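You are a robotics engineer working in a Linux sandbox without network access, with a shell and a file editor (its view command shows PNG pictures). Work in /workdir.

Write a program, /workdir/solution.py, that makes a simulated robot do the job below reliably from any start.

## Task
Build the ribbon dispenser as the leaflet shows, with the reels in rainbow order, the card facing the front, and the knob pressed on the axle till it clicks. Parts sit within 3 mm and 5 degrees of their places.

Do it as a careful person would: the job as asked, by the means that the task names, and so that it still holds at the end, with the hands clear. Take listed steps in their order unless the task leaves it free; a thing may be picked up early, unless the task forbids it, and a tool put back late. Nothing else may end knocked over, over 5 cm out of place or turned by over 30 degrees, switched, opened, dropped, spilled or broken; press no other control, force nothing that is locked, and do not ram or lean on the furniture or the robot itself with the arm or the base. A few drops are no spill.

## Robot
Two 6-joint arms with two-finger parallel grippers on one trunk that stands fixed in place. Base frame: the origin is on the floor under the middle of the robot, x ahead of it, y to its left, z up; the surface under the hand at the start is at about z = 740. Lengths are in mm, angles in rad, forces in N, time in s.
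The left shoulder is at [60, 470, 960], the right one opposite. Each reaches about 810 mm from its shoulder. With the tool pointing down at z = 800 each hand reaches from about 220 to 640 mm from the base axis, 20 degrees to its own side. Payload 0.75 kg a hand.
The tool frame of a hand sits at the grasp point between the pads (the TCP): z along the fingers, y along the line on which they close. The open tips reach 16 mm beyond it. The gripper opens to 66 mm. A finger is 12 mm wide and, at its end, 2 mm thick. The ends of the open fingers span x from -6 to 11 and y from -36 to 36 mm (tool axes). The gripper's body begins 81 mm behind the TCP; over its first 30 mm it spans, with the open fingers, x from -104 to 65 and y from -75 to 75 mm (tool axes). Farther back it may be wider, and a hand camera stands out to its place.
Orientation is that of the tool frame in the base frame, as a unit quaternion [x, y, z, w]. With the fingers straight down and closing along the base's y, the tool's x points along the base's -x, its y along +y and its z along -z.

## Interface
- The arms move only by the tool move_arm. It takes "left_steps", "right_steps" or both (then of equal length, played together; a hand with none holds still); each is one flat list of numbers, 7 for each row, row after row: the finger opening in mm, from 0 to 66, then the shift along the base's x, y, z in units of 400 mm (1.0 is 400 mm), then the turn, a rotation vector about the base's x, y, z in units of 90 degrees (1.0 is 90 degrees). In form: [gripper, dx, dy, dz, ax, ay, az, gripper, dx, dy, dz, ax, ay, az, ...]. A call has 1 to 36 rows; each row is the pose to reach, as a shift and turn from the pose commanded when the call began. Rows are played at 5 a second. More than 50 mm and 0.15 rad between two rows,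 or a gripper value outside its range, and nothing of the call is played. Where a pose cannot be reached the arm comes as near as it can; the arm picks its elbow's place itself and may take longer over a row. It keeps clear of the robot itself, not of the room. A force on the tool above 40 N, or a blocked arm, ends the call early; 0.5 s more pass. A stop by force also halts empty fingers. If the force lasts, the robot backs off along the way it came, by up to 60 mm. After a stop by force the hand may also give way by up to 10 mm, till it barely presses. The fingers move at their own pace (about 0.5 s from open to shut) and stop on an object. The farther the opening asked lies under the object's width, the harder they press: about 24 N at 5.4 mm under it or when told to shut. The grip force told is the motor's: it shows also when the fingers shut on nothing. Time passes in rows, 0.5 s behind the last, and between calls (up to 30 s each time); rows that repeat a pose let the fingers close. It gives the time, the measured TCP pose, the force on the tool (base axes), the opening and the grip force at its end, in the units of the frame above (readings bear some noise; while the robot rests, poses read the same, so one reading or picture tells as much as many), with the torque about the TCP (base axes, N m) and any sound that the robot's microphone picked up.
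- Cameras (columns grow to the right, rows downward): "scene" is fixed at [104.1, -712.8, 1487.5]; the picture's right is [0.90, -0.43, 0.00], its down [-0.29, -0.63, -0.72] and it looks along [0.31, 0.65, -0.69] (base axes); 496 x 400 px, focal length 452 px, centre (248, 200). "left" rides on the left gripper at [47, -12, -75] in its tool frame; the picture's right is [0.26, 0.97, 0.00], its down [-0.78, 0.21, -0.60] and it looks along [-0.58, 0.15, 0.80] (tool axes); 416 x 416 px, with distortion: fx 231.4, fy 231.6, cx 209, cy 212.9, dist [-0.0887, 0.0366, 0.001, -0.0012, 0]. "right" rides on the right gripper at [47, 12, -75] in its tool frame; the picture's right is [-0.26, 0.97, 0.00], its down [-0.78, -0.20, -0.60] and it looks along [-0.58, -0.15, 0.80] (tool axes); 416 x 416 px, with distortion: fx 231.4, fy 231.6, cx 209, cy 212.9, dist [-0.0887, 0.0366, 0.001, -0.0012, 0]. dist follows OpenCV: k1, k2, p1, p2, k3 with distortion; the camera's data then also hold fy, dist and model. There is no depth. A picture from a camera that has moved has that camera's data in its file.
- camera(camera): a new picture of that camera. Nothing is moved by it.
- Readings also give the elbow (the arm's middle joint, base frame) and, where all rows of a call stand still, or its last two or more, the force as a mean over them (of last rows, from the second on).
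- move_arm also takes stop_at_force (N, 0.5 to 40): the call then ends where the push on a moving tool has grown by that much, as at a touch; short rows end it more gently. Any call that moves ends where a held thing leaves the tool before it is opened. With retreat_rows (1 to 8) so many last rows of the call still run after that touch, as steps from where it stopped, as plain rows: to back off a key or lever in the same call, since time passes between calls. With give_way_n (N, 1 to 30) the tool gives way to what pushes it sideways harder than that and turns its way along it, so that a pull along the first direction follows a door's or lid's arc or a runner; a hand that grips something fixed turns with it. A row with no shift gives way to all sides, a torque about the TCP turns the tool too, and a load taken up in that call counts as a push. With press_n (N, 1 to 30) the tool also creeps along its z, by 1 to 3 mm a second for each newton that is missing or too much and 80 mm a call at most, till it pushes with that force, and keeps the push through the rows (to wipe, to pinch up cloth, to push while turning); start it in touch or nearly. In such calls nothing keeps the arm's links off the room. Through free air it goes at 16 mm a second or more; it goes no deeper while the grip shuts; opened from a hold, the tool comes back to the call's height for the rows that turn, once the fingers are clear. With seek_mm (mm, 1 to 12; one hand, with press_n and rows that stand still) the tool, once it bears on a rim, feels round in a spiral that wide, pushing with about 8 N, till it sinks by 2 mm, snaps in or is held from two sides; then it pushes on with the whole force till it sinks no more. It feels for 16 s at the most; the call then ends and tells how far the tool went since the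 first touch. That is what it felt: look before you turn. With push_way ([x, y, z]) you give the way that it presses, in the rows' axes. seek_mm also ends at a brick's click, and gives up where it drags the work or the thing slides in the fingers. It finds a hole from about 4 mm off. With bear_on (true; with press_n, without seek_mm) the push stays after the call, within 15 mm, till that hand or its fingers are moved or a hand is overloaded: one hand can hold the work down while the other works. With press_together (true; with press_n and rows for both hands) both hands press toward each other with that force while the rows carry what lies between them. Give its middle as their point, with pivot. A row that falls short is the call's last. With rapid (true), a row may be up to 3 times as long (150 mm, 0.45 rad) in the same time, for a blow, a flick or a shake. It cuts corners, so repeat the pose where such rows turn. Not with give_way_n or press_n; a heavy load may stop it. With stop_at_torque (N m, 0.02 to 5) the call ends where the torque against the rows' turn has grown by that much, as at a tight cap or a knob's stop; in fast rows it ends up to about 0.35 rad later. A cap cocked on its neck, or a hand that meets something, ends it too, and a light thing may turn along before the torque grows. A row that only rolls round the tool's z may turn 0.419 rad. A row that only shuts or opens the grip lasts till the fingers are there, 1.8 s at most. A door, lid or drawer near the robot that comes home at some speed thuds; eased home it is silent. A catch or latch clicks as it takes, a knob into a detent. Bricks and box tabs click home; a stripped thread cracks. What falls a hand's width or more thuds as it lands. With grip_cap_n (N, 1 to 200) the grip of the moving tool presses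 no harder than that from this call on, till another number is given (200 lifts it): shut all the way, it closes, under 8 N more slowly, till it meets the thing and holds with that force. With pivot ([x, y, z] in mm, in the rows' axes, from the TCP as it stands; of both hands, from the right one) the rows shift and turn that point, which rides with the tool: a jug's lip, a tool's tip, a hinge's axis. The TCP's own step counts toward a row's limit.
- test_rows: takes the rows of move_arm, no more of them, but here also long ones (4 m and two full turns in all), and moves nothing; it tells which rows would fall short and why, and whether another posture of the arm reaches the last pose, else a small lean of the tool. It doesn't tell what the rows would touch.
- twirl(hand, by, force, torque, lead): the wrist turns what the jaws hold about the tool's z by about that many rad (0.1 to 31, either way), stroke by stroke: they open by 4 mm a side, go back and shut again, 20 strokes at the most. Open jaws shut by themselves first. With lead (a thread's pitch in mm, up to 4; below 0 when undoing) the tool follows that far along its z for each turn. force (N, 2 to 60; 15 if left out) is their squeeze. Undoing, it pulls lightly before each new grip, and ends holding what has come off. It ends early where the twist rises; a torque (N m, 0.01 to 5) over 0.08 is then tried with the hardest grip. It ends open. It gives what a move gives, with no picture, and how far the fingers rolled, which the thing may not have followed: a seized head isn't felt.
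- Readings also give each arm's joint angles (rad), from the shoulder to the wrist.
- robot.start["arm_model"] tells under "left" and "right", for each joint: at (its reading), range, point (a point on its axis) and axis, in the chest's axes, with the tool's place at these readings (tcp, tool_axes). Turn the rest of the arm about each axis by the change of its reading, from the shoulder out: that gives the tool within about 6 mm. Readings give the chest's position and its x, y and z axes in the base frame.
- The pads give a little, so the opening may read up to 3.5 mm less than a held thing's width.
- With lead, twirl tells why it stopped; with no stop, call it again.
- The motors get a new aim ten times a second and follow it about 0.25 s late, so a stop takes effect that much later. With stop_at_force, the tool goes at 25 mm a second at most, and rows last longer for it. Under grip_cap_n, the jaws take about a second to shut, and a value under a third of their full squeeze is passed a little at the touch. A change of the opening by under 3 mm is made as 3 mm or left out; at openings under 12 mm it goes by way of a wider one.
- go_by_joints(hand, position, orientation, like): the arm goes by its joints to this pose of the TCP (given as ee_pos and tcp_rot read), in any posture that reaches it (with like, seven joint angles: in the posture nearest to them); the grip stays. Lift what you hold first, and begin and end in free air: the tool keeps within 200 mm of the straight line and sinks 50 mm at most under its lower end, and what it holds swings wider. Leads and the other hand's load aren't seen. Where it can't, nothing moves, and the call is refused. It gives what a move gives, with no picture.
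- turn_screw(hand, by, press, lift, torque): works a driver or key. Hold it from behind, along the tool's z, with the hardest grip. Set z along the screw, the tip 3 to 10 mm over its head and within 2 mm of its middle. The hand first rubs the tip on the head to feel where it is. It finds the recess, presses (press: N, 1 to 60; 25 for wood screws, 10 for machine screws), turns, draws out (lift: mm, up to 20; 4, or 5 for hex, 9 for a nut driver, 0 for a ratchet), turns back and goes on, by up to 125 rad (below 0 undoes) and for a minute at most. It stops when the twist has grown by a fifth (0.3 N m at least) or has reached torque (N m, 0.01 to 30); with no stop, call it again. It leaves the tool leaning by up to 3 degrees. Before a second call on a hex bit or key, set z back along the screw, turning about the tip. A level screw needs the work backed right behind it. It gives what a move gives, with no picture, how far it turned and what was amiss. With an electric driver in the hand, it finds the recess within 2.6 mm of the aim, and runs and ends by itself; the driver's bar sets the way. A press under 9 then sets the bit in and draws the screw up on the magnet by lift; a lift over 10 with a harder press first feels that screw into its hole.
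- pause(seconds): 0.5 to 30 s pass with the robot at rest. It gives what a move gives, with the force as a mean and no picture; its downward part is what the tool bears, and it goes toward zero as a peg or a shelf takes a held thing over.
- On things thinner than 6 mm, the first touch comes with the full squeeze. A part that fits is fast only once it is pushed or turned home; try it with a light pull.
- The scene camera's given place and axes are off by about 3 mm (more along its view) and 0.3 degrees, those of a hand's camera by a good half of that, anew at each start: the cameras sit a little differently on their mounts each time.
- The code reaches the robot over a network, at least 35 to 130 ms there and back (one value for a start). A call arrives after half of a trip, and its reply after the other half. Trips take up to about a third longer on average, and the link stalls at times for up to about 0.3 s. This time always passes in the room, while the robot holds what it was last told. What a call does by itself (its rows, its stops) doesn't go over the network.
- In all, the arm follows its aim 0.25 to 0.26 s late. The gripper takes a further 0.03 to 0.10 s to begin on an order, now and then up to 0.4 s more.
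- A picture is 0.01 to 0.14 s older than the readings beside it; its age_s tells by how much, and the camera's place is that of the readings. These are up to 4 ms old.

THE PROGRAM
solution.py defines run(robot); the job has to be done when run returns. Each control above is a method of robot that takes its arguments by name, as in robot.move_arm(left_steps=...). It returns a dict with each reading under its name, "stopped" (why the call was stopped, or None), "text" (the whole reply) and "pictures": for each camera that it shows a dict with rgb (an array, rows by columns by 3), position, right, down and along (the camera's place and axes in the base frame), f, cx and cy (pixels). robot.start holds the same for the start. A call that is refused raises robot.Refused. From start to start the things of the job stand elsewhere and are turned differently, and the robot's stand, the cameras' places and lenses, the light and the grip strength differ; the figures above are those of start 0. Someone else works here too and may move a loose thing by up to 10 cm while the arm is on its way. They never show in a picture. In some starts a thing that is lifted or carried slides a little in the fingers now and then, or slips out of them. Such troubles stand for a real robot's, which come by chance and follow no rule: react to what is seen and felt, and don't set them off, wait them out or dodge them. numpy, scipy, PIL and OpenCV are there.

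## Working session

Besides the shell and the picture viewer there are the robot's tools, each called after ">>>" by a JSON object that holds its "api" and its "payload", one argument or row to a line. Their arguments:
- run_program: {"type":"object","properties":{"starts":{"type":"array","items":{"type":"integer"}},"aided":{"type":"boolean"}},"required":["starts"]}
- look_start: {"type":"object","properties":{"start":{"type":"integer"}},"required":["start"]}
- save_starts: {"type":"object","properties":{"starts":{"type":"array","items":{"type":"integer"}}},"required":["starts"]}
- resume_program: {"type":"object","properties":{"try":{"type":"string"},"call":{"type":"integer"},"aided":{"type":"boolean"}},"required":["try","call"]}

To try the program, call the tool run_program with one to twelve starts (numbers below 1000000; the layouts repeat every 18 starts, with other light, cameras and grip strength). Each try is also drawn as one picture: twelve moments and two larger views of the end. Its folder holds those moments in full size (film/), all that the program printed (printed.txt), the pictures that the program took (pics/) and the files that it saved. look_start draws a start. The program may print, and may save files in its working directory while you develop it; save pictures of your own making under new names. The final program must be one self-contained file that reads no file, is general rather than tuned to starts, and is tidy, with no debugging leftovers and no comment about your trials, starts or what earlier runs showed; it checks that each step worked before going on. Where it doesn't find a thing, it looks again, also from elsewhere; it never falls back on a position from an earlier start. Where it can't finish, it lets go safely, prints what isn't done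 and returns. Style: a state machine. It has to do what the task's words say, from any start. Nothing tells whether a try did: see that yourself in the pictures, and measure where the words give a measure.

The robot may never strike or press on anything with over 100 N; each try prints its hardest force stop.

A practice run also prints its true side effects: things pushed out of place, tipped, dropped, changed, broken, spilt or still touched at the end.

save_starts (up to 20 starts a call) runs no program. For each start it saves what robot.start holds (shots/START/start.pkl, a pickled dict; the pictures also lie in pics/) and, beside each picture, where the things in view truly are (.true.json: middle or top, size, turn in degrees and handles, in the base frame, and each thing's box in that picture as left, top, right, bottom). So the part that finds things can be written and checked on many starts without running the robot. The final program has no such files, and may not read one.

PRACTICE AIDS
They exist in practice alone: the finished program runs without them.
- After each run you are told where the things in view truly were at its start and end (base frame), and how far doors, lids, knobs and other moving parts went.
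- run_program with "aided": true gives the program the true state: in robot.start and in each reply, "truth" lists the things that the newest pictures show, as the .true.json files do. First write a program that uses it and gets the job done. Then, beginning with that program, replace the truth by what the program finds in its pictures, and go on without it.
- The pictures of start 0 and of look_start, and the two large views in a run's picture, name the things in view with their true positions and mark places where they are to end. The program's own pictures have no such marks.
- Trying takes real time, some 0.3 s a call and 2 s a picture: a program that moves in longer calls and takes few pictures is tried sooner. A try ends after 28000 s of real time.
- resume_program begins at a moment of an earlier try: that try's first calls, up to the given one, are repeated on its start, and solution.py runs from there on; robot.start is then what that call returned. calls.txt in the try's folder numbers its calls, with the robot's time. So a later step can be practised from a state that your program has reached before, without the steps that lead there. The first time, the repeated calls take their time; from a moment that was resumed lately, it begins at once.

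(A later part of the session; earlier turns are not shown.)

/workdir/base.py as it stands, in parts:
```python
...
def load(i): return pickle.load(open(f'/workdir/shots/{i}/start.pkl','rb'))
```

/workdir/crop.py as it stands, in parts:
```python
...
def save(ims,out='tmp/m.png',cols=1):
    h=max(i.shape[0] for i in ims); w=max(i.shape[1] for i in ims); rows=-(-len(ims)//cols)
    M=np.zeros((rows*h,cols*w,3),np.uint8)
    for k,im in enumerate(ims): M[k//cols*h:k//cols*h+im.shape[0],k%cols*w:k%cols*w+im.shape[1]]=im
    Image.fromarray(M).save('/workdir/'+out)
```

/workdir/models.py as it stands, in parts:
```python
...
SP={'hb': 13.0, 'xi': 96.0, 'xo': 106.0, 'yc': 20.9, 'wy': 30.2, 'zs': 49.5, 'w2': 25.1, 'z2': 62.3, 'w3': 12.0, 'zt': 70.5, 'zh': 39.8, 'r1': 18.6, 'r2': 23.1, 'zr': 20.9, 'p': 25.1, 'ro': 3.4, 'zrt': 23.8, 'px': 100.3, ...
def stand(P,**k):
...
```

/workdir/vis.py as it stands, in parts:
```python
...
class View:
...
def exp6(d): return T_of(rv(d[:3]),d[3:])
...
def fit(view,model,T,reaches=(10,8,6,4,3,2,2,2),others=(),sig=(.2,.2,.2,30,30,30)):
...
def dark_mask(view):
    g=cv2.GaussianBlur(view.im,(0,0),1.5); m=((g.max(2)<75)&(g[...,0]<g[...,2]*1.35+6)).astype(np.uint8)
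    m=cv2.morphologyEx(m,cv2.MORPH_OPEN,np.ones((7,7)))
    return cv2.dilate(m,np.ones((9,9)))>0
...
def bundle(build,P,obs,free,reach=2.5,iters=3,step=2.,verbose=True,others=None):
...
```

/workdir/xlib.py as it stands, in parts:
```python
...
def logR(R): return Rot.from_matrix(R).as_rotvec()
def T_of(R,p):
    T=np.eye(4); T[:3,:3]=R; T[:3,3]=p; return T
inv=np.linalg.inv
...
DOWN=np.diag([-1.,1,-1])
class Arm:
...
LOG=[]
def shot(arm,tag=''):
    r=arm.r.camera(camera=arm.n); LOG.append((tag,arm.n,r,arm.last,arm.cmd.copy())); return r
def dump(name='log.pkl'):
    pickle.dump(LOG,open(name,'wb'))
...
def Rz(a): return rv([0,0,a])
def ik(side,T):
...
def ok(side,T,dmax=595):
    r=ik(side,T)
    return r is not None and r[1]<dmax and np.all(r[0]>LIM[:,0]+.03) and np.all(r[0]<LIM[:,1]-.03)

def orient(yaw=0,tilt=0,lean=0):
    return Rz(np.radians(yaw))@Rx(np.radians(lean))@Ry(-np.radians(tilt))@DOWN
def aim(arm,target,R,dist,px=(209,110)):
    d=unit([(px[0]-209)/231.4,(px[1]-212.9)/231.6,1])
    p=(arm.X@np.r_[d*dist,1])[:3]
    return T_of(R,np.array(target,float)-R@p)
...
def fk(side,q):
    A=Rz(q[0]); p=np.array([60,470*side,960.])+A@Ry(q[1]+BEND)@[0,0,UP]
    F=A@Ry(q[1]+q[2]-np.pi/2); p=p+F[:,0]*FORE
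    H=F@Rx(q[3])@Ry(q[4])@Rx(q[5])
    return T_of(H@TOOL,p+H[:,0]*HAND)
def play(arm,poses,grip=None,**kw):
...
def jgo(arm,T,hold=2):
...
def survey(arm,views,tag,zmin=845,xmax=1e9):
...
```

View /workdir/tmp/m.png

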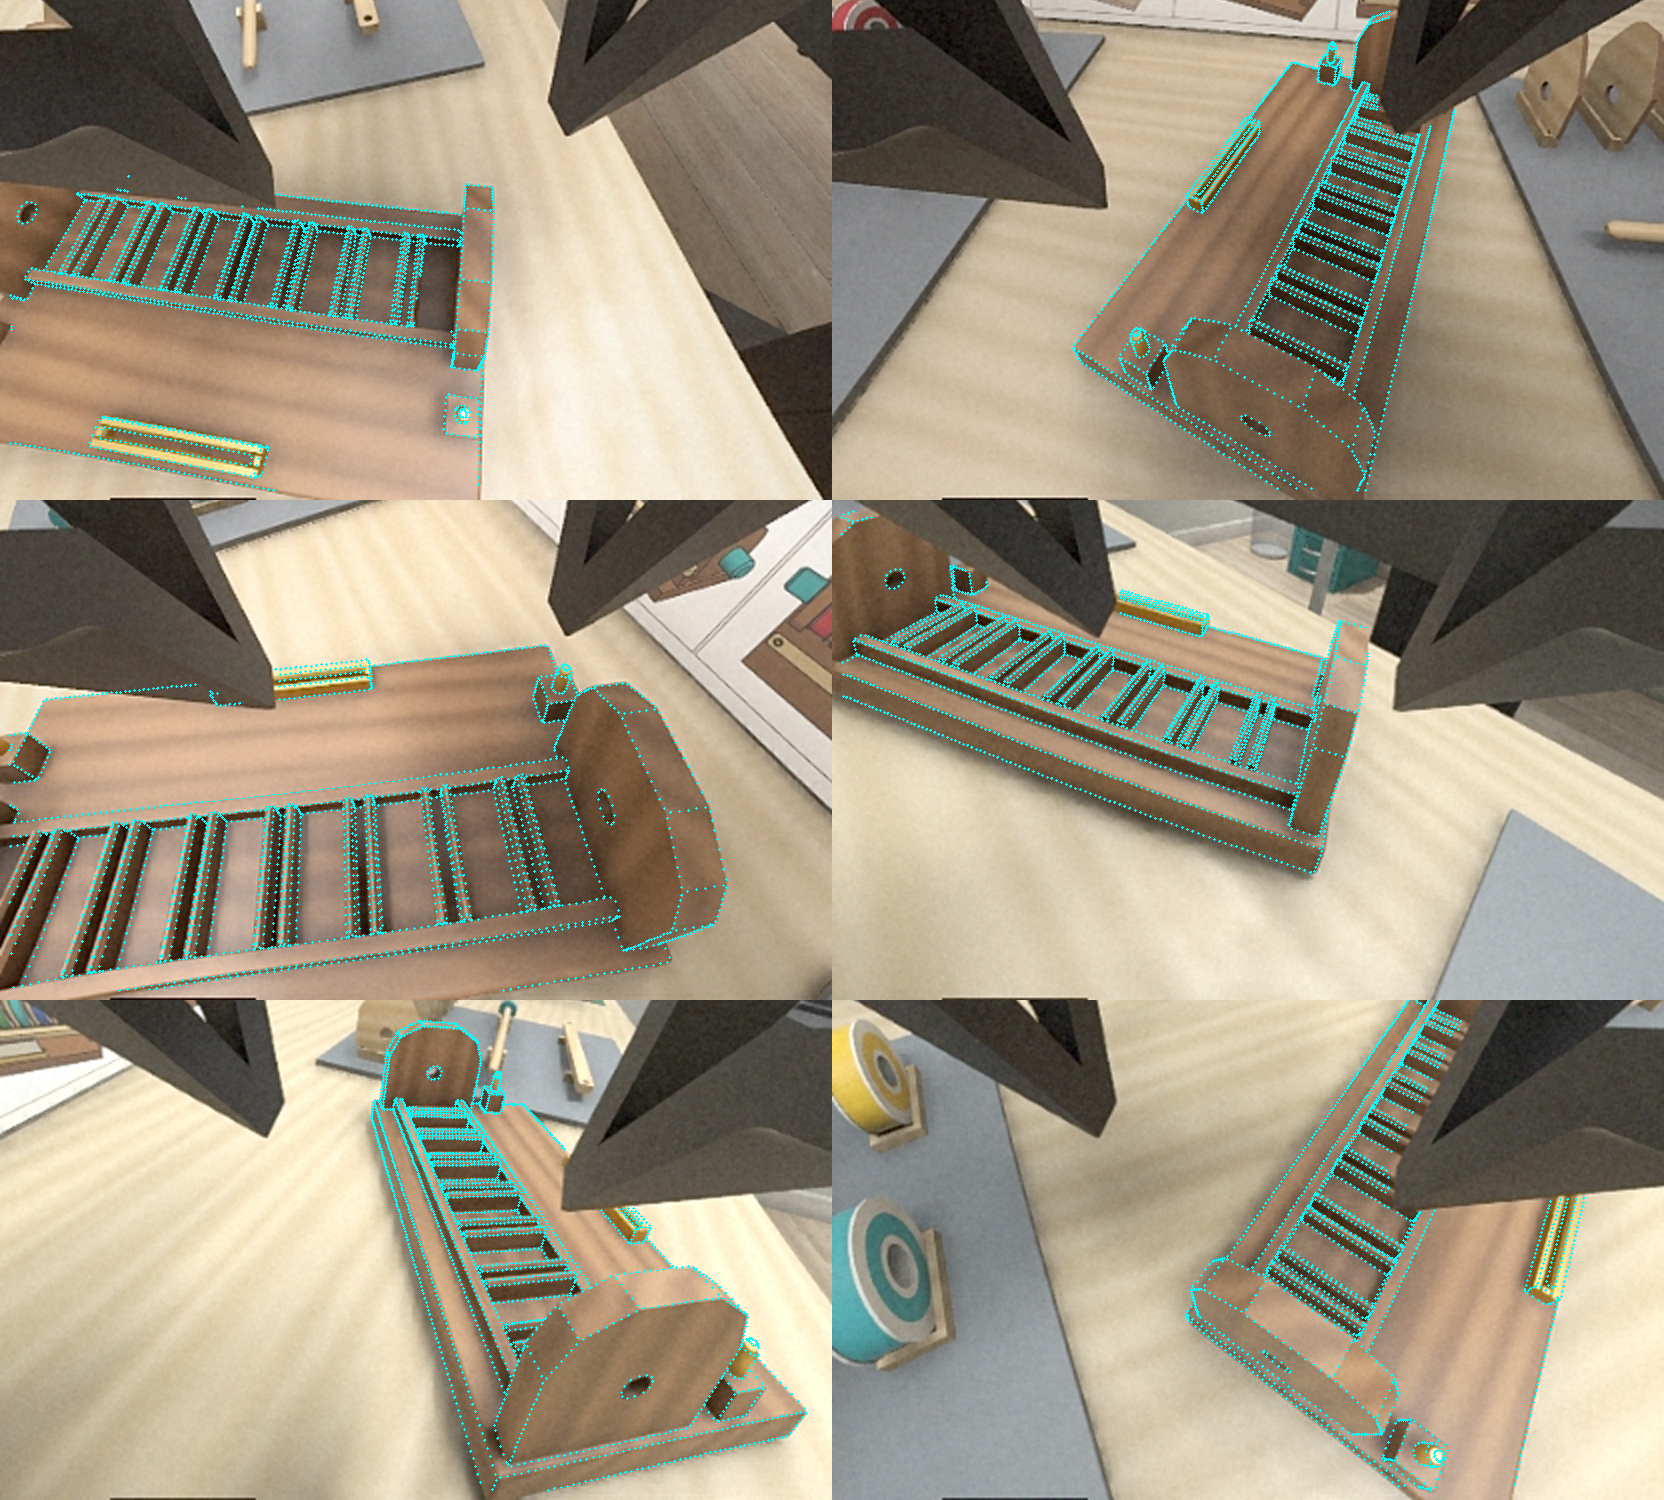

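```bash
cd /workdir; cat > ba2.py <<'E'
from models import *
obs=[o for o in pickle.load(open('tmp/obs.pkl','rb')) if o[-1]>.8]
free=[k for k in SP if k not in('bx','zb')]
for k in range(4): bundle(stand,SP,obs,free,reach=2.5 if k<2 else 1.5,iters=3)
pickle.dump((SP,obs),open('tmp/obs2.pkl','wb'))
np.set_printoptions(suppress=True,linewidth=160)
for v,T,S,n,last,cmd,q in obs[::2]:
    C=S@inv(T); side=1 if n=='left' else -1
    R=T_of(Rot.from_quat(last[n+'_tcp_rot']).as_matrix(),last[n+'_ee_pos']); X=inv(R)@v.T
    true=C@inv(X); a=ik(side,true); b=ik(side,R)
    print(n,b[0].round(2),((a[0]-b[0])*1000).round(),(true[:3,3]-R[:3,3]).round(1),np.degrees(logR(true[:3,:3]@R[:3,:3].T)).round(1))
E
time python3 ba2.py
```

```text
{'hb': 13.73, 'xi': 95.61, 'xo': 105.71, 'yc': 21.05, 'wy': 30.13, 'zs': 49.8, 'w2': 25.21, 'z2': 61.96, 'w3': 12.11, 'zt': 70.13, 'zh': 39.06, 'r1': 18.67, 'r2': 22.95, 'zr': 20.6, 'p': 25.12, 'ro': 3.26, 'zrt': 23.8, 'px': 100.39, 'py': -25.14, 'ps': 5.88, 'zp': 27.69, 'zpin': 39.0, 'sx': 31.52, 'sy': -47.21, 'sw': 4.25, 'zsl': 21.16, 'rt': 1.39, 'zrs': 22.34, 'rh': 4.5, 'rp': 2.33, 'zp2': 37.96, 'rp2': 1.54, 'by': 54.87, 'si': 2.1, 'sxi': 29.42} q [0.82 0.86 0.88 0.96] weak ['zs', 'zpin', 'zp2']
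{'hb': 13.69, 'xi': 95.57, 'xo': 105.68, 'yc': 21.06, 'wy': 30.12, 'zs': 49.69, 'w2': 25.21, 'z2': 61.85, 'w3': 12.11, 'zt': 70.03, 'zh': 38.98, 'r1': 18.66, 'r2': 22.94, 'zr': 20.56, 'p': 25.14, 'ro': 3.24, 'zrt': 23.86, 'px': 100.37, 'py': -25.14, 'ps': 5.89, 'zp': 27.64, 'zpin': 38.89, 'sx': 31.53, 'sy': -47.22, 'sw': 4.29, 'zsl': 20.86, 'rt': 1.45, 'zrs': 22.35, 'rh': 4.5, 'rp': 2.33, 'zp2': 37.62, 'rp2': 1.57, 'by': 54.85, 'si': 2.13, 'sxi': 29.45} q [0.82 0.86 0.88 0.96] weak ['zs', 'zpin', 'zp2']
{'hb': 13.73, 'xi': 95.59, 'xo': 105.7, 'yc': 21.05, 'wy': 30.09, 'zs': 49.73, 'w2': 25.18, 'z2': 61.81, 'w3': 12.09, 'zt': 69.95, 'zh': 38.91, 'r1': 18.63, 'r2': 22.94, 'zr': 20.57, 'p': 25.13, 'ro': 3.27, 'zrt': 24.31, 'px': 100.36, 'py': -25.14, 'ps': 5.89, 'zp': 27.65, 'zpin': 38.86, 'sx': 31.55, 'sy': -47.21, 'sw': 4.3, 'zsl': 20.88, 'rt': 1.52, 'zrs': 22.33, 'rh': 4.52, 'rp': 2.4, 'zp2': 37.05, 'rp2': 1.56, 'by': 54.82, 'si': 2.13, 'sxi': 29.45} q [0.84 0.87 0.89 0.95] weak ['zs', 'zh', 'zpin', 'zp2']
{'hb': 13.74, 'xi': 95.61, 'xo': 105.73, 'yc': 21.04, 'wy': 30.08, 'zs': 49.7, 'w2': 25.16, 'z2': 61.77, 'w3': 12.08, 'zt': 69.9, 'zh': 38.86, 'r1': 18.62, 'r2': 22.93, 'zr': 20.57, 'p': 25.1, 'ro': 3.31, 'zrt': 24.73, 'px': 100.36, 'py': -25.14, 'ps': 5.89, 'zp': 27.63, 'zpin': 38.82, 'sx': 31.55, 'sy': -47.19, 'sw': 4.3, 'zsl': 20.85, 'rt': 1.55, 'zrs': 22.26, 'rh': 4.52, 'rp': 2.43, 'zp2': 36.39, 'rp2': 1.56, 'by': 54.79, 'si': 2.13, 'sxi': 29.44} q [0.84 0.87 0.89 0.97] weak ['zs', 'zh', 'zpin', 'zp2']
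right [ 0.8   0.54  1.36 -0.01  1.25  2.36] [ 22.  37. -56. -63.  46. -19.] [ 4.6  2.6 -1.6] [-3.5 -1.4  3.4]
right [ 0.77  0.96  0.76 -0.35  1.41  1.59] [  24.   57. -100.  -60.   68.  -36.] [2.1 5.  1.2] [-3.9 -1.2  2.3]
right [ 0.7   0.93  0.77 -0.33  1.31  1.23] [ 26.  48. -82. -63.  59. -29.] [0.7 5.2 0.3] [-4.2 -1.2  2.3]
right [ 0.89  0.66  1.31 -0.17  1.1   1.24] [ 24.  29. -41. -62.  40. -20.] [ 1.4  3.3 -1.4] [-3.5 -1.7  3.5]
right [ 0.99  0.43  1.66 -0.41  0.78  1.06] [ 24.  21. -21. -64.  26. -16.] [ 0.4  4.2 -1.3] [-3.4 -2.3  3.5]
right [ 0.85  0.43  1.61 -0.2   0.84  0.62] [ 24.  18. -18. -65.  23. -14.] [-0.2  2.6 -2.4] [-3.5 -1.9  3.6]
right [ 0.88  0.3   1.83 -0.32  0.69  0.74] [ 25.  17. -13. -68.  20. -10.] [-0.4  3.3 -2.1] [-3.4 -2.   3.7]
right [0.82 0.61 1.38 0.01 1.05 0.06] [ 22.  17. -21. -63.  26. -18.] [-0.2  0.1 -2.7] [-3.2 -1.6  3.7]
right [ 0.72  0.49  1.49  0.09  0.96 -0.31] [ 22.  13. -14. -62.  21. -18.] [-1.6 -0.2 -3.7] [-3.3 -1.4  3.7]
right [ 0.49  0.43  1.87  1.08  0.62 -1.7 ] [ 17.  13. -10. -52.  17. -31.] [-8.6  3.9 -7.2] [-2.  -1.4  4.9]
right [ 0.59  0.93  0.76  0.01  1.47 -0.85] [ 20.  21. -34. -60.  34. -22.] [-0.3 -1.2 -1.5] [-3.5 -0.9  2.7]
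right [ 0.53  0.92  0.68  0.15  1.56 -1.47] [ 13.  33. -53. -51.  42. -28.] [ 1.  -2.5 -4.4] [-3.  -0.6  2.7]
right [ 0.78  0.66  1.25  0.15  1.21 -1.28] [ 16.  20. -28. -62.  32. -23.] [ 1.3 -2.6 -3.6] [-3.2 -1.5  3.6]
right [ 0.75  0.74  1.08 -0.12  1.31 -1.82] [ 17.  24. -38. -63.  38. -27.] [ 3.5 -1.5 -0.1] [-3.7 -1.3  3.1]
right [ 0.61  0.95  0.76  0.43  1.72 -2.12] [ 15.  43. -74. -59.  53. -14.] [ 2.1 -3.1 -6. ] [-2.8 -1.1  3.1]
left [-0.54  0.98  0.83 -0.63  1.58  1.89] [10.  3.  1. -3.  2. 22.] [ 2.6  3.9 -1.8] [-0.6 -0.1 -0.4]
left [-0.79  0.95  0.78 -0.35  1.38  1.45] [10. -7. 20. -5. -8. 27.] [ 2.2  4.7 -1.7] [-0.3  0.  -0.7]
left [-0.64  0.51  1.6  -0.76  0.92  1.6 ] [14. -1. 10. -6.  3. 28.] [ 2.2  5.7 -1.9] [-0.2 -0.2 -0.4]
left [-0.81  0.62  1.26 -0.13  1.25  0.95] [10. -8. 19. -3. -8. 25.] [ 1.5  5.4 -1.1] [-0.1  0.  -0.7]
left [-0.66  0.54  1.65 -0.77  0.7   1.41] [ 13.  -4.  16. -13.  -2.  34.] [ 1.3  6.4 -2. ] [-0.1 -0.3 -0.4]
left [-0.74  0.59  1.37 -0.42  0.89  0.96] [11. -7. 18. -8. -4. 28.] [ 1.1  5.8 -1.4] [ 0.  -0.1 -0.5]
left [-0.84  0.89  0.81 -0.2   1.13  0.53] [  6. -17.  39.  -6. -21.  25.] [ 0.3  4.8 -2. ] [-0.  -0.2 -0.7]
left [-0.9   0.86  0.9  -0.    1.46  0.38] [  5. -16.  33.   3. -15.  18.] [ 0.3  5.1 -0.8] [ 0.2 -0.  -0.8]
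left [-0.87  0.52  1.63 -0.24  0.48  0.37] [  7. -10.  24.  -6. -12.  24.] [-0.2  6.4 -2. ] [ 0.3 -0.3 -0.5]
left [-0.92  0.53  1.61 -0.    0.67 -0.05] [  6. -10.  25.  -0. -13.  18.] [-0.5  6.  -2. ] [ 0.3 -0.2 -0.6]
left [-1.14  0.55  1.61  0.85  0.71 -1.5 ] [-1. -7. 25. 20. -5. -7.] [-1.8  5.2 -3.1] [ 0.9 -0.3 -0.6]
left [-1.25  0.48  1.61  0.69  0.95 -1.59] [-2. -8. 25.  9. -5.  2.] [-2.1  5.3 -2.8] [ 0.9 -0.1 -0.6]
left [-1.01  0.74  1.14  0.17  1.24 -1.52] [-1. -8. 21.  6. -7. 10.] [-1.8  3.2 -1.7] [ 0.5 -0.  -0.8]
real	0m24.465s
user	0m41.900s
sys	0m1.266s
```

```bash
cd /workdir; cat > e4.py <<'E'
def run(robot):
    L=Arm(robot,'left'); R=Arm(robot,'right')
    st=[t for t in robot.start['truth'] if t['name']=='ribbon stand'][0]
    jgo(L,T_of(DOWN,[300,400,1050])); jgo(R,T_of(DOWN,[300,-400,1050]))
    A=R; side=-1
    T=T_of(orient(30,10),[st['centre'][0]+20,st['centre'][1],870]); jgo(A,T); shot(A,'first')
    q0=ik(side,T)[0]; amp=np.array([.025,.035,.045,.07,.07,.07])
    ramp=np.r_[np.arange(0,1.01,.2),np.arange(.9,-1.01,-.1),np.arange(-.9,.51,.1)]
    for a in ramp:
        play(A,[fk(side,q0+amp*a)]*3); shot(A,'ramp')
    robot.pause(seconds=5); play(A,[A.cmd]); shot(A,'pause')
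    for sg in (1,-1):
      for hold in (1,2,3):
        P=[fk(side,q0+sg*amp*a*(-1)**k) for k,a in enumerate(np.linspace(.9,0,10)) for _ in range(hold)]
        P2=[]; prev=A.cmd
        try: play(A,[fk(side,q0)]+P+[fk(side,q0)]); shot(A,'dither%d'%hold)
        except robot.Refused as e: print(e)
    dump()
E
sed -i 's/sg\*amp\*a/sg*amp*.6*a/' e4.py
cat xlib.py e4.py > solution.py
```

```text
(no output)
```

>>> {"api": "run_program", "payload": {
  "starts": [2],
  "aided": true
}}

```text
start 2: the program ran to its end; ended at 66 s after 95 calls; force stops 0; side effects: none; picture: runs/006_start2/film.png
truly, at the start (base frame, mm): ribbon stand middle [435.0, -125.0, 776.0], turned -22.0 degrees; ribbon reel middle [526.0, 210.0, 772.0], turned -180.0 degrees; ribbon reel middle [431.0, 150.0, 772.0], turned -180.0 degrees; ribbon reel middle [526.0, 90.0, 772.0], turned -180.0 degrees; ribbon reel middle [431.0, 270.0, 772.0], turned -180.0 degrees; ribbon reel middle [431.0, 90.0, 772.0], turned -180.0 degrees; ribbon reel middle [526.0, 150.0, 772.0], turned -180.0 degrees; ribbon reel middle [431.0, 210.0, 772.0], turned -180.0 degrees; ribbon reel middle [526.0, 270.0, 772.0], turned -180.0 degrees; plywood divider middle [520.0, -281.0, 782.0], turned 3.0 degrees; plywood divider middle [522.0, -319.0, 782.0], turned 3.0 degrees; plywood divider middle [524.0, -357.0, 782.0], turned 3.0 degrees; plywood divider middle [526.0, -395.0, 782.0], turned 3.0 degrees; plywood divider middle [528.0, -433.0, 782.0], turned 3.0 degrees; plywood divider middle [530.0, -470.0, 782.0], turned 3.0 degrees; plywood divider middle [531.0, -508.0, 782.0], turned 3.0 degrees
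truly, at the end (base frame, mm): ribbon stand middle [435.0, -125.0, 776.0], turned -22.0 degrees; ribbon reel middle [526.0, 210.0, 772.0], turned -180.0 degrees; ribbon reel middle [431.0, 150.0, 772.0], turned -180.0 degrees; ribbon reel middle [526.0, 90.0, 772.0], turned -180.0 degrees; ribbon reel middle [431.0, 270.0, 772.0], turned -180.0 degrees; ribbon reel middle [431.0, 90.0, 772.0], turned -180.0 degrees; ribbon reel middle [526.0, 150.0, 772.0], turned -180.0 degrees; ribbon reel middle [431.0, 210.0, 772.0], turned -180.0 degrees; ribbon reel middle [526.0, 270.0, 772.0], turned -180.0 degrees; plywood divider middle [520.0, -281.0, 782.0], turned 3.0 degrees; plywood divider middle [522.0, -319.0, 782.0], turned 3.0 degrees; plywood divider middle [524.0, -357.0, 782.0], turned 3.0 degrees; plywood divider middle [526.0, -395.0, 782.0], turned 3.0 degrees; plywood divider middle [528.0, -433.0, 782.0], turned 3.0 degrees; plywood divider middle [530.0, -470.0, 782.0], turned 3.0 degrees; plywood divider middle [531.0, -508.0, 782.0], turned 3.0 degrees
row 3 steps farther than a row can; nothing moved
row 4 steps farther than a row can; nothing moved
row 5 steps farther than a row can; nothing moved
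row 3 steps farther than a row can; nothing moved
row 4 steps farther than a row can; nothing moved
row 5 steps farther than a row can; nothing moved
```

```bash
cd /workdir; cat > t2.py <<'E'
from models import *
import sys
SP2=pickle.load(open('tmp/obs2.pkl','rb'))[0]; M=stand(SP2)
S=T_of(Rz(np.radians(-22)),[435,-125,741.5]); rng=np.random.default_rng(0); C=None; out=[]
for tag,n,r,last,cmd in pickle.load(open(f'runs/006_start2/log.pkl','rb')):
    v=View(r['pictures'][n]); v.blocked=dark_mask(v); T0=inv(v.T)@S
    if C is None:
        best=None
        for k in range(25):
            T,res=fit(v,M,exp6(rng.normal(size=6)*[.035,.035,.035,3,3,3])@T0,(14,10,6,4,2,2))
            if best is None or res['q']>best[1]: best=(T,res['q'])
        T=best[0]; R=T_of(Rot.from_quat(last[n+'_tcp_rot']).as_matrix(),last[n+'_ee_pos']); X=inv(R)@v.T
    else: T=C@T0
    T,res=fit(v,M,T,(6,4,2,2,2)); C=T@inv(T0)
    R=T_of(Rot.from_quat(last[n+'_tcp_rot']).as_matrix(),last[n+'_ee_pos']); true=S@inv(T)@inv(X)
    out.append(np.r_[ik(-1,cmd)[0],ik(-1,R)[0],true[:3,3]-R[:3,3],np.degrees(logR(true[:3,:3]@R[:3,:3].T)),res['q'],last[n+'_wrist_force'],np.array(last[n+'_joint angles'])[[0,1,3,4,5,6]]])
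out=np.array(out); np.save('tmp/ramp.npy',out); np.set_printoptions(suppress=True,linewidth=170)
for o in out: print(((o[:6]-out[0,:6])*1000).round().astype(int),((o[6:12]-o[:6])*1000).round().astype(int),o[12:15].round(1),o[15:18].round(1),o[19:22])
print(out[0,:6])
E
python3 t2.py
```

```text
[0 0 0 0 0 0] [ -8 -14  27  15  -5 -14] [-2.6 -6.1  0.3] [ 1.3  1.6 -1.2] [-6.9 -6.9  0.3]
[0 0 0 0 0 0] [ -7 -13  24  15  -3 -14] [-2.8 -6.   0.2] [ 1.3  1.5 -1.2] [-8.7 -6.3  2. ]
[ 5  7  9 14 14 14] [ -8 -12  18  10  -6 -19] [-2.4 -5.8 -0. ] [ 1.5  1.5 -1.2] [-5.7 -5.7  1.1]
[10 14 18 28 28 28] [ -6 -16  15   8 -15 -15] [-2.4 -6.1 -0.2] [ 1.5  1.5 -1.2] [1.2 0.4 1.7]
[15 21 27 42 42 42] [ -7 -17  15   8 -15 -12] [-2.1 -5.8 -0.1] [ 1.6  1.7 -1.1] [0.7 0.8 2.7]
[20 28 36 56 56 56] [ -7 -18  18   9 -15  -9] [-1.8 -5.4  0.4] [ 1.6  1.9 -1.1] [0.3 0.6 3. ]
[25 35 45 70 70 70] [ -7 -16  12   6  -9 -13] [-2.1 -5.3  0.1] [ 1.7  1.8 -1.1] [0.1 0.7 2.3]
[22 31 41 63 63 63] [ -4 -11  15  12   1  -5] [-2.  -5.2  0.1] [ 1.8  1.8 -1.1] [-5.7 -6.   1. ]
[20 28 36 56 56 56] [-2 -8 22 15 -8 -8] [-2.1 -5.4  0.3] [ 1.7  1.8 -1.2] [-2.7 -1.2  1. ]
[17 24 32 49 49 49] [-3 -4 24 18 -2 -8] [-1.9 -5.6  0.2] [ 1.7  1.8 -1.1] [-4.6 -3.  -0.9]
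[15 21 27 42 42 42] [-2 -1 28 17 -7 -9] [-1.9 -5.8  0.1] [ 1.6  1.9 -1.1] [-3.7 -2.3 -1.1]
[12 17 23 35 35 35] [ -3   3  21  17  -2 -11] [-1.8 -5.8  0.5] [ 1.7  1.8 -1.2] [-5.7 -4.7 -1.2]
[10 14 18 28 28 28] [ -3   6  22  21   0 -14] [-2.1 -5.9  0.2] [ 1.6  1.6 -1.2] [-3.9 -3.5 -0.3]
[ 7 10 14 21 21 21] [ 0  9 22 11  2 -6] [-2.1 -6.  -0.3] [ 1.7  1.7 -1.1] [-3.1 -2.2 -1.9]
[ 5  7  9 14 14 14] [-1 12 23 10 -6 -7] [-2.  -6.3 -0.3] [ 1.7  1.7 -1.1] [ 0.9  1.7 -1.7]
[3 4 4 7 7 7] [ -3  16  19  17   2 -11] [-2.2 -6.2 -0.3] [ 1.7  1.6 -1. ] [-1.3 -1.3 -2.5]
[0 0 0 0 0 0] [ -2  20  19  17   0 -13] [-2.5 -6.4 -0. ] [ 1.6  1.5 -1.2] [-2.3 -0.9 -3.5]
[-3 -3 -4 -7 -7 -7] [ -2  22  21  17   2 -13] [-2.1 -6.4 -0.2] [ 1.5  1.6 -1.1] [ 1.6  0.4 -3.5]
[ -5  -7  -9 -14 -14 -14] [-1 24 26 14 -4 -8] [-1.7 -6.5 -0.2] [ 1.5  1.7 -1.1] [ 2.   2.2 -3.2]
[ -7 -11 -14 -21 -21 -21] [ 0 28 22 13  0 -7] [-1.9 -6.3  0.2] [ 1.4  1.7 -1.1] [-0.5  1.9 -3.9]
[-10 -14 -18 -28 -28 -28] [ -2  23  22  18  -8 -11] [-1.8 -6.6 -0. ] [ 1.4  1.7 -1.1] [ 5.7  5.  -2.7]
[-13 -17 -23 -35 -35 -35] [ -3  26  17  17  -5 -14] [-1.9 -6.6  0. ] [ 1.2  1.6 -1.1] [ 7.1  6.9 -1.9]
[-15 -21 -27 -42 -42 -42] [-1 28 13 17  3 -5] [-1.7 -6.4 -0.2] [ 1.2  1.6 -0.9] [ 5.8  5.7 -3. ]
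[-17 -25 -32 -49 -49 -49] [-1 27 16 19 -2 -9] [-1.4 -6.7  0.2] [ 1.2  1.7 -1.1] [ 5.2  4.5 -3.3]
[-20 -28 -36 -56 -56 -56] [ -2  30  13  16   5 -12] [-1.6 -6.8  0.1] [ 1.3  1.8 -1. ] [ 1.7  2.4 -3.7]
[-22 -31 -40 -63 -63 -63] [ -1  30  18  18   0 -11] [-1.7 -6.8 -0. ] [ 1.1  1.8 -0.9] [ 0.1  0.1 -4.4]
[-25 -35 -45 -70 -70 -70] [ -3  29  19  20  -1 -14] [-1.6 -7.2 -0.1] [ 1.3  1.8 -0.9] [-0.6  0.9 -3.6]
[-22 -31 -40 -63 -63 -63] [ -6  25  14  17  -9 -20] [-1.5 -7.2 -0.1] [ 1.2  1.8 -0.9] [ 6.3  5.8 -2. ]
[-20 -28 -36 -56 -56 -56] [ -7  21  11  20 -10 -18] [-1.7 -7.5 -0. ] [ 1.2  1.7 -0.9] [ 4.7  4.8 -2.1]
[-17 -25 -32 -49 -49 -49] [ -7  16  11  14 -14 -16] [-1.6 -7.1  0. ] [ 1.2  1.8 -1. ] [ 7.8  5.8 -0.6]
[-15 -21 -27 -42 -42 -42] [ -7  13   9  12  -6 -14] [-1.6 -6.9  0. ] [ 1.3  1.8 -0.9] [ 6.5  5.2 -0.7]
[-13 -17 -23 -35 -35 -35] [ -7   9   8  12  -6 -15] [-2.  -6.6 -0.1] [ 1.2  1.7 -1.1] [ 5.9  4.2 -0.2]
[-10 -14 -18 -28 -28 -28] [ -6   4  14  10 -14 -12] [-2.  -6.4 -0.1] [ 1.2  1.7 -1.1] [4.9 4.5 0.5]
[ -7 -11 -14 -21 -21 -21] [ -6   2  16  10 -16 -11] [-2.2 -6.6 -0.2] [ 1.4  1.6 -1.1] [3.7 3.1 0. ]
[ -5  -7  -9 -14 -14 -14] [ -8  -1  12  14  -9 -14] [-2.1 -6.5 -0.2] [ 1.4  1.5 -1.1] [1.6 0.4 0.3]
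[-3 -4 -4 -7 -7 -7] [ -6  -5  14  15 -10 -12] [-2.2 -6.1  0.1] [ 1.3  1.6 -0.9] [1.1 0.7 0.6]
[0 0 0 0 0 0] [ -7  -9  15  11  -6 -15] [-2.5 -6.   0. ] [ 1.3  1.7 -1.1] [2.8 0.3 2.6]
[2 4 5 7 7 7] [ -9 -12  14  14 -14 -15] [-2.3 -6.   0.2] [ 1.3  1.6 -1. ] [1.2 0.8 2. ]
[ 5  7  9 14 14 14] [ -8 -14  15  12 -10 -12] [-2.6 -6.  -0.2] [ 1.4  1.5 -1.1] [-0.9 -0.6  1.6]
[ 7 10 14 21 21 21] [ -7 -14  18  13  -8  -8] [-2.6 -5.9 -0.2] [ 1.5  1.5 -1.1] [-3.5 -3.5  1.7]
[10 14 18 28 28 28] [ -9 -15  17  12 -10 -18] [-2.5 -5.8 -0.1] [ 1.5  1.6 -1.1] [-0.2 -0.2  2. ]
[12 17 23 35 35 35] [ -7 -15  14   9 -11 -14] [-2.1 -5.9  0.1] [ 1.6  1.6 -1.1] [0.4 0.  3.2]
[12 17 23 35 35 35] [ -6 -14  16   9 -10 -12] [-2.3 -6.  -0.2] [ 1.6  1.6 -1.1] [ 0.4 -0.8  1.5]
[ 0.73158712  0.5712856   1.38650669 -0.04226623  1.01335657  0.22728597]
```

```bash
cd /workdir; python3 - <<'E'
from xlib import *
o=np.load('tmp/ramp.npy'); np.set_printoptions(suppress=True,linewidth=170)
P=None
for r in o[1:32]:
    C=fk(-1,r[:6]); R=fk(-1,r[6:12]); A=Rz(r[0])
    print((A.T@(C[:3,3]-fk(-1,o[0,:6])[:3,3])).round(1),(A.T@(R[:3,3]-C[:3,3])).round(1),(A.T@logR(R[:3,:3]@C[:3,:3].T)*1000).round(), ((r[22:28]-r[:6])*1000).round())
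E
cat runs/006_start2/calls.txt | sed -n 5,12p
```

```text
[-0. -0. -0.] [-5.8 -1.2 -0.6] [12.  8.  1.] [ -8. -12.  23.  14.  -2. -12.]
[-6.2  5.  -6.9] [-3.4 -2.2  0.9] [7. 0. 7.] [ -9.  -9.  12.  11.  -2. -19.]
[-12.5   9.9 -13.6] [-0.3 -1.7  4. ] [  5. -16.   6.] [ -5. -14.  14.   7. -15. -12.]
[-18.9  15.  -20.1] [-0.1 -2.3  4.3] [  6. -17.   2.] [ -7. -14.  12.   7. -13. -12.]
[-25.3  20.1 -26.3] [-0.7 -1.8  4.3] [  7. -16.  -2.] [ -7. -14.  12.  10. -11. -11.]
[-31.8  25.2 -32.3] [-0.3 -2.2  4.5] [  5. -13.   3.] [ -7. -13.  10.   7.  -8. -14.]
[-28.6  22.6 -29.4] [-3.9  0.2  1.3] [10.  5. -4.] [ -4. -10.  15.  12.   1.  -7.]
[-25.3  20.1 -26.3] [-4.8  1.4 -2.1] [13.  6. -1.] [-3. -6. 19. 16. -4. -7.]
[-22.1  17.5 -23.3] [-7.2  1.9 -4.9] [16. 19. -3.] [ -2.  -3.  22.  19.  -1. -11.]
[-18.9  15.  -20.1] [-7.7  2.1 -7.4] [15. 20.  0.] [-2.  1. 24. 17. -4. -9.]
[-15.7  12.5 -16.9] [-7.   1.5 -7.7] [14. 23.  1.] [ -4.   4.  19.  17.   1. -12.]
[-12.5   9.9 -13.6] [-7.8  1.9 -9.6] [18. 28.  1.] [ -4.   8.  17.  19.   4. -12.]
[ -9.4   7.4 -10.3] [ -8.3   1.8 -11. ] [10. 33.  1.] [-1. 11. 19. 12.  4. -7.]
[-6.2  5.  -6.9] [ -7.4   1.3 -13.1] [ 9. 29.  2.] [-2. 15. 19. 12. -4. -9.]
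[-3.1  2.5 -3.5] [ -8.2   1.6 -14.4] [14. 38.  1.] [ -3.  17.  19.  19.   1. -14.]
[-0. -0. -0.] [ -7.8   1.9 -15.9] [13. 38.  4.] [ -2.  21.  16.  18.   1. -14.]
[ 3.1 -2.5  3.5] [ -9.1   2.  -18.2] [14. 45.  5.] [ -1.  24.  19.  16.   3. -14.]
[ 6.1 -4.9  7.2] [ -9.6   1.9 -20.9] [12. 47.  1.] [-1. 26. 22. 14. -2. -7.]
[ 9.2 -7.3 10.8] [ -9.3   2.2 -21.8] [11. 50.  2.] [-0. 29. 20. 12.  3. -7.]
[12.2 -9.8 14.5] [ -7.1   2.1 -19. ] [15. 37.  2.] [ -3.  24.  19.  19.  -6. -12.]
[ 15.1 -12.2  18.3] [ -6.3   1.4 -19.4] [13. 38.  5.] [ -2.  27.  15.  16.  -2. -14.]
[ 18.1 -14.6  22.1] [ -6.8   2.3 -19.7] [15. 45. -2.] [-1. 31. 10. 18.  5. -7.]
[ 21. -17.  26.] [ -6.6   2.8 -20.2] [16. 42.  2.] [-0. 27. 15. 18. -1. -9.]
[ 23.9 -19.3  29.9] [ -6.9   1.5 -21.1] [12. 49.  4.] [ -2.  31.  12.  16.   5. -12.]
[ 26.8 -21.7  33.9] [ -7.1   2.4 -22.4] [14. 48.  4.] [ -0.  31.  15.  18.   1. -12.]
[ 29.6 -24.1  38. ] [ -7.3   1.9 -22.6] [15. 48.  5.] [ -4.  31.  16.  21.   3. -16.]
[ 26.8 -21.7  33.9] [ -4.2  -0.3 -18. ] [11. 31.  9.] [ -6.  25.  12.  16.  -6. -19.]
[ 23.9 -19.3  29.9] [ -2.9  -0.7 -15.1] [14. 23.  4.] [ -9.  22.  10.  19.  -9. -21.]
[ 21. -17.  26.] [ -1.8  -1.5 -11.9] [ 9. 14.  5.] [ -7.  18.   8.  12. -11. -16.]
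[ 18.1 -14.6  22.1] [-2.6 -1.7 -9.9] [ 8. 17.  3.] [ -8.  15.   7.  12.  -6. -16.]
[ 15.1 -12.2  18.3] [-2.1 -1.8 -7.4] [ 7. 12.  4.] [ -7.  10.   6.  12.  -4. -14.]
5 9.7 s move_arm
6 9.8 s camera
7 10.9 s move_arm
8 11.0 s camera
9 12.2 s move_arm
10 12.2 s camera
11 13.4 s move_arm
12 13.5 s camera
```

```bash
cd /workdir; cat > e5.py <<'E'
def run(robot):
    L=Arm(robot,'left'); R=Arm(robot,'right')
    jgo(L,T_of(DOWN,[300,400,1050]))
    A=R; side=-1
    T=T_of(orient(0,10),[450,-125,900]); jgo(A,T)
    q0=ik(side,T)[0]; amp=np.array([.025,.035,.045,.07,.07,.07])
    def do(P,tag,**k):
        play(A,P,**k); LOG.append((tag,A.cmd.copy(),A.last))
    for k in range(12): do([T]*2,'same')
    for a in np.r_[np.arange(0,.8,.02),np.arange(.8,0,-.02)]: do([fk(side,q0+amp*a)],'fine')
    for k in range(8):
        do([fk(side,q0+amp*a) for a in np.r_[np.linspace(0,-1,5),np.linspace(-1,0,5)]]+[T],'fast')
    for k in range(8):
        do([fk(side,q0+amp*a) for a in np.r_[np.linspace(0,-1,5),np.linspace(-1,0,25)]]+[T],'slow')
    for k in range(8):
        d=np.array([.008,.03,.012,.012,.012,.008])*(-1)**k
        do([fk(side,q0+d*a*(-1)**j) for j,a in enumerate(np.linspace(1,0,10)) for _ in range(2)]+[T],'dither')
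    for k in range(30):
        P=T.copy(); P[1,3]+=.3*min(k,30-k); do([P]*2,'y')
    dump()
E
cat xlib.py e5.py > solution.py; cat > t3.py <<'E'
from xlib import *
import sys
np.set_printoptions(suppress=True,linewidth=200)
L=pickle.load(open(sys.argv[1]+'/log.pkl','rb')); D={}
for tag,C,r in L:
    R=T_of(Rot.from_quat(r['right_tcp_rot']).as_matrix(),r['right_ee_pos']); q=ik(-1,C)[0]
    D.setdefault(tag,[]).append(np.r_[(np.array(r['right_joint angles'])[[0,1,3,4,5,6]]-q)*1000,R[:3,3]-C[:3,3]])
for k,v in D.items():
    v=np.array(v); print(k)
    if k=='fine':
        for j in (0,1,2,4,5): print(' '.join('%d'%round(x) for x in v[:,j]))
    else:
        for j in ((7,) if k=='y' else (6,7,8)): print('  ',v[:,j].round(1))
E
```

```text
(no output)
```

>>> {"api": "run_program", "payload": {
  "starts": [11]
}}

```text
start 11: the program ran to its end; ended at 222 s after 148 calls; force stops 0; side effects: none; picture: runs/007_start11/film.png
truly, at the start (base frame, mm): ribbon stand middle [409.0, 12.0, 776.0], turned 161.0 degrees; ribbon reel middle [465.0, 329.0, 772.0], turned 179.0 degrees; ribbon reel middle [370.0, 270.0, 772.0], turned 179.0 degrees; ribbon reel middle [464.0, 209.0, 772.0], turned 179.0 degrees; ribbon reel middle [371.0, 390.0, 772.0], turned 179.0 degrees; ribbon reel middle [369.0, 210.0, 772.0], turned 179.0 degrees; ribbon reel middle [465.0, 269.0, 772.0], turned 179.0 degrees; ribbon reel middle [370.0, 330.0, 772.0], turned 179.0 degrees; ribbon reel middle [466.0, 389.0, 772.0], turned 179.0 degrees; plywood divider middle [472.0, -196.0, 782.0], turned -2.0 degrees; plywood divider middle [471.0, -234.0, 782.0], turned -2.0 degrees; plywood divider middle [469.0, -272.0, 782.0], turned -2.0 degrees; plywood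 divider middle [467.0, -310.0, 782.0], turned -2.0 degrees; plywood divider middle [466.0, -348.0, 782.0], turned -2.0 degrees; plywood divider middle [464.0, -386.0, 782.0], turned -2.0 degrees; plywood divider middle [463.0, -424.0, 782.0], turned -2.0 degrees
truly, at the end (base frame, mm): ribbon stand middle [409.0, 12.0, 776.0], turned 161.0 degrees; ribbon reel middle [465.0, 329.0, 772.0], turned 179.0 degrees; ribbon reel middle [370.0, 270.0, 772.0], turned 179.0 degrees; ribbon reel middle [464.0, 209.0, 772.0], turned 179.0 degrees; ribbon reel middle [371.0, 390.0, 772.0], turned 179.0 degrees; ribbon reel middle [369.0, 210.0, 772.0], turned 179.0 degrees; ribbon reel middle [465.0, 269.0, 772.0], turned 179.0 degrees; ribbon reel middle [370.0, 330.0, 772.0], turned 179.0 degrees; ribbon reel middle [466.0, 389.0, 772.0], turned 179.0 degrees; plywood divider middle [472.0, -196.0, 782.0], turned -2.0 degrees; plywood divider middle [471.0, -234.0, 782.0], turned -2.0 degrees; plywood divider middle [469.0, -272.0, 782.0], turned -2.0 degrees; plywood divider middle [467.0, -310.0, 782.0], turned -2.0 degrees; plywood divider middle [466.0, -348.0, 782.0], turned -2.0 degrees; axle rod middle [377.0, -306.0, 763.0], turned 178.0 degrees; guide bar middle [303.0, -303.0, 760.0], turned -92.0 degrees
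```

```bash
cd /workdir; python3 t3.py runs/007_start11
```

```text
same
   [-2.7 -3.1 -3.1 -3.1 -3.1 -2.1 -2.1 -2.1 -2.4 -2.4 -2.4 -2.4]
   [ 0.   0.  -0.1 -0.2 -0.7 -0.2 -0.4 -0.5 -0.8 -0.9 -0.9 -1. ]
   [5.  4.6 4.4 4.1 4.  3.7 3.4 3.2 2.9 2.7 2.5 2.4]
fine
-1 -1 -2 -2 -2 0 -1 -1 -2 0 -1 -1 -2 -2 -3 -1 -2 -2 -2 -2 -3 -1 -2 -2 -3 -3 -2 -2 0 0 -1 -1 -2 -2 -3 -3 -4 -2 -1 -1 -2 -1 -1 0 0 1 1 2 2 3 1 2 2 1 1 2 2 2 2 3 3 2 2 3 3 2 2 1 1 2 2 3 3 3 3 2 2 3 3 2
-13 -14 -15 -16 -16 -17 -17 -17 -18 -19 -17 -18 -19 -20 -20 -17 -18 -18 -19 -19 -17 -16 -17 -18 -18 -19 -20 -20 -21 -19 -19 -20 -21 -22 -18 -19 -20 -20 -21 -22 -22 -22 -19 -18 -18 -17 -16 -16 -15 -14 -12 -12 -11 -10 -10 -9 -8 -8 -7 -6 -5 -5 -4 -3 -3 -2 -1 -1 0 1 2 2 3 4 3 4 5 5 6 7
17 16 15 15 21 20 20 19 22 21 20 21 25 24 24 23 22 23 25 24 25 24 23 22 25 26 29 28 27 26 26 29 28 27 29 28 28 27 28 27 28 29 30 31 32 31 32 32 33 32 32 33 34 31 32 31 32 32 30 31 32 29 30 30 31 28 27 26 27 28 29 28 29 26 27 27 26 24 22 21
-10 -11 -14 -16 -17 -19 -16 -17 -19 -20 -15 -16 -21 -21 -22 -15 -14 -17 -19 -20 -15 -14 -15 -17 -18 -20 -21 -22 -24 -18 -20 -21 -21 -23 -15 -17 -21 -22 -24 -22 -24 -22 -19 -14 -18 -17 -15 -14 -12 -11 -10 -15 -14 -12 -14 -13 -11 -12 -12 -11 -10 -8 -16 -14 -13 -12 -10 -9 -12 -11 -13 -11 -10 -8 -9 -8 -8 -7 -5 -4
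-4 -6 -7 -6 -3 -2 -6 -5 -4 -4 -4 -6 -7 -8 -1 0 -2 -3 -4 -6 -7 -9 -7 -6 -6 -7 -9 -3 -1 -3 -4 -6 -7 -8 -1 -2 -4 -3 -4 -6 -6 -5 -3 -2 -1 1 1 3 4 -2 -2 -1 1 0 1 3 2 1 -2 -1 1 2 -1 0 1 2 3 -6 -5 -4 -2 -1 1 2 -2 -4 -3 -1 0 1
fast
   [0.6 1.4 1.2 1.4 0.7 1.4 1.1 0.7]
   [-1.3 -1.4 -2.8 -1.5 -2.4 -1.7 -1.6 -1.9]
   [4.6 4.7 3.8 4.7 3.9 5.8 5.5 2.4]
slow
   [ 0.4 -0.1  0.2  0.3  0.3  0.1 -0.6  0.7]
   [-2.1 -2.3 -2.3 -1.5 -1.3 -2.1 -3.3 -2. ]
   [3.7 3.3 3.  4.2 4.6 3.5 2.4 4. ]
dither
   [-2.8 -2.9 -2.  -2.1 -2.5 -3.4 -3.2 -2.5]
   [-3.2 -2.7 -3.  -2.6 -2.9 -3.1 -2.8 -2.5]
   [-7.1 -5.1 -4.9 -5.3 -4.9 -7.3 -7.4 -6.7]
y
   [-2.5 -2.7 -3.  -3.4 -3.7 -4.  -4.1 -4.4 -4.5 -4.6 -4.7 -5.  -5.1 -5.2 -5.  -5.1 -4.3 -3.9 -3.4 -3.  -2.7 -2.3 -2.  -1.8 -1.5 -1.3 -1.1 -1.  -0.8 -0.7]
```

```bash
cd /workdir; cat > e6.py <<'E'
def run(robot):
    L=Arm(robot,'left'); R=Arm(robot,'right')
    tr=robot.start['truth']
    jgo(L,T_of(DOWN,[300,400,1050])); jgo(R,T_of(DOWN,[300,-400,1050]))
    rc=np.mean([t['centre'] for t in tr if 'reel' in t['name']],0); dc=np.mean([t['centre'] for t in tr if 'divider' in t['name']],0)
    rng=np.random.default_rng(1)
    for A,side,c,tg,zm in ((L,1,rc,[(-133,61,-10),(-130,-75,-12),(-133,61,-10),(-130,-75,-12),(-47,-90,0),(-47,90,0),(0,0,0)],812),(R,-1,dc,[(0,114,-10),(0,-114,-15),(-90,115,-20),(-90,-115,-20),(-165,100,-20),(-165,-100,-20),(-80,0,-20)],835)):
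        V=[]
        while len(V)<28:
            k=len(V)%7; tgt=c+tg[k]
            yaw=rng.uniform(-130,130)-side*20; tilt=rng.uniform(-10,48)
            T=aim(A,tgt,orient(yaw,tilt),rng.uniform(110,160) if k<6 else 300,(209,rng.uniform(80,130)))
            if ok(side,T,590) and T[2,3]>zm-(20 if k>1 and side<0 and T[0,3]<dc[0]-60 and abs(yaw)<60 else 0) and T[0,3]<rc[0]+90 and ik(side,T)[0][4]>.35: V.append((yaw,T))
        V.sort(key=lambda v:v[0])
        survey(A,[v[1] for v in V],'mat',800)
        H=A.cmd.copy(); H[2,3]=920; 
        if ok(side,H): jgo(A,H)
        jgo(A,T_of(DOWN,[300,400*side,1050]))
    jgo(L,aim(L,[350,-50,975],orient(-75,50),170,(209,100)))
    for g,yaws in ((66.,(-60,-30,15,60,105)),(14.,(150,105,60,15))):
        R.grip=g
        for y in yaws:
            jgo(R,T_of(orient(y,0),[350,-50,950])); shot(L,'hand'); shot(R,'self')
    for g in (0.,3.,8.,20.,30.,46.):
        R.grip=L.grip=g; play(R,[R.cmd]*4); play(L,[L.cmd]*4); shot(L,'hand'); shot(R,'self')
    dump()
E
cat xlib.py e6.py > solution.py
```

```text
(no output)
```

>>> {"api": "run_program", "payload": {
  "starts": [17],
  "aided": true
}}

```text
start 17: the program ran to its end; ended at 304 s after 280 calls; force stops 0; side effects: none; picture: runs/008_start17/film.png
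truly, at the start (base frame, mm): ribbon stand middle [493.0, -130.0, 776.0], turned 162.0 degrees; ribbon reel middle [584.0, 206.0, 772.0], turned -178.0 degrees; ribbon reel middle [491.0, 143.0, 772.0], turned -178.0 degrees; ribbon reel middle [588.0, 86.0, 772.0], turned -178.0 degrees; ribbon reel middle [487.0, 263.0, 772.0], turned -178.0 degrees; ribbon reel middle [493.0, 83.0, 772.0], turned -178.0 degrees; ribbon reel middle [586.0, 146.0, 772.0], turned -178.0 degrees; ribbon reel middle [489.0, 203.0, 772.0], turned -178.0 degrees; ribbon reel middle [582.0, 266.0, 772.0], turned -178.0 degrees; plywood divider middle [576.0, -264.0, 782.0], turned 2.0 degrees; plywood divider middle [577.0, -302.0, 782.0], turned 2.0 degrees; plywood divider middle [579.0, -340.0, 782.0], turned 2.0 degrees; plywood divider middle [581.0, -378.0, 782.0], turned 2.0 degrees; plywood divider middle [582.0, -416.0, 782.0], turned 2.0 degrees; plywood divider middle [584.0, -454.0, 782.0], turned 2.0 degrees; plywood divider middle [585.0, -492.0, 782.0], turned 2.0 degrees
truly, at the end (base frame, mm): ribbon stand middle [493.0, -130.0, 776.0], turned 162.0 degrees; ribbon reel middle [584.0, 206.0, 772.0], turned -178.0 degrees; ribbon reel middle [491.0, 143.0, 772.0], turned -178.0 degrees; ribbon reel middle [588.0, 86.0, 772.0], turned -178.0 degrees; ribbon reel middle [487.0, 263.0, 772.0], turned -178.0 degrees; ribbon reel middle [493.0, 83.0, 772.0], turned -178.0 degrees; ribbon reel middle [586.0, 146.0, 772.0], turned -178.0 degrees; ribbon reel middle [489.0, 203.0, 772.0], turned -178.0 degrees; ribbon reel middle [582.0, 266.0, 772.0], turned -178.0 degrees; plywood divider middle [576.0, -264.0, 782.0], turned 2.0 degrees; plywood divider middle [577.0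, -302.0, 782.0], turned 2.0 degrees; plywood divider middle [579.0, -340.0, 782.0], turned 2.0 degrees; plywood divider middle [581.0, -378.0, 782.0], turned 2.0 degrees; plywood divider middle [582.0, -416.0, 782.0], turned 2.0 degrees; plywood divider middle [584.0, -454.0, 782.0], turned 2.0 degrees; plywood divider middle [585.0, -492.0, 782.0], turned 2.0 degrees
```

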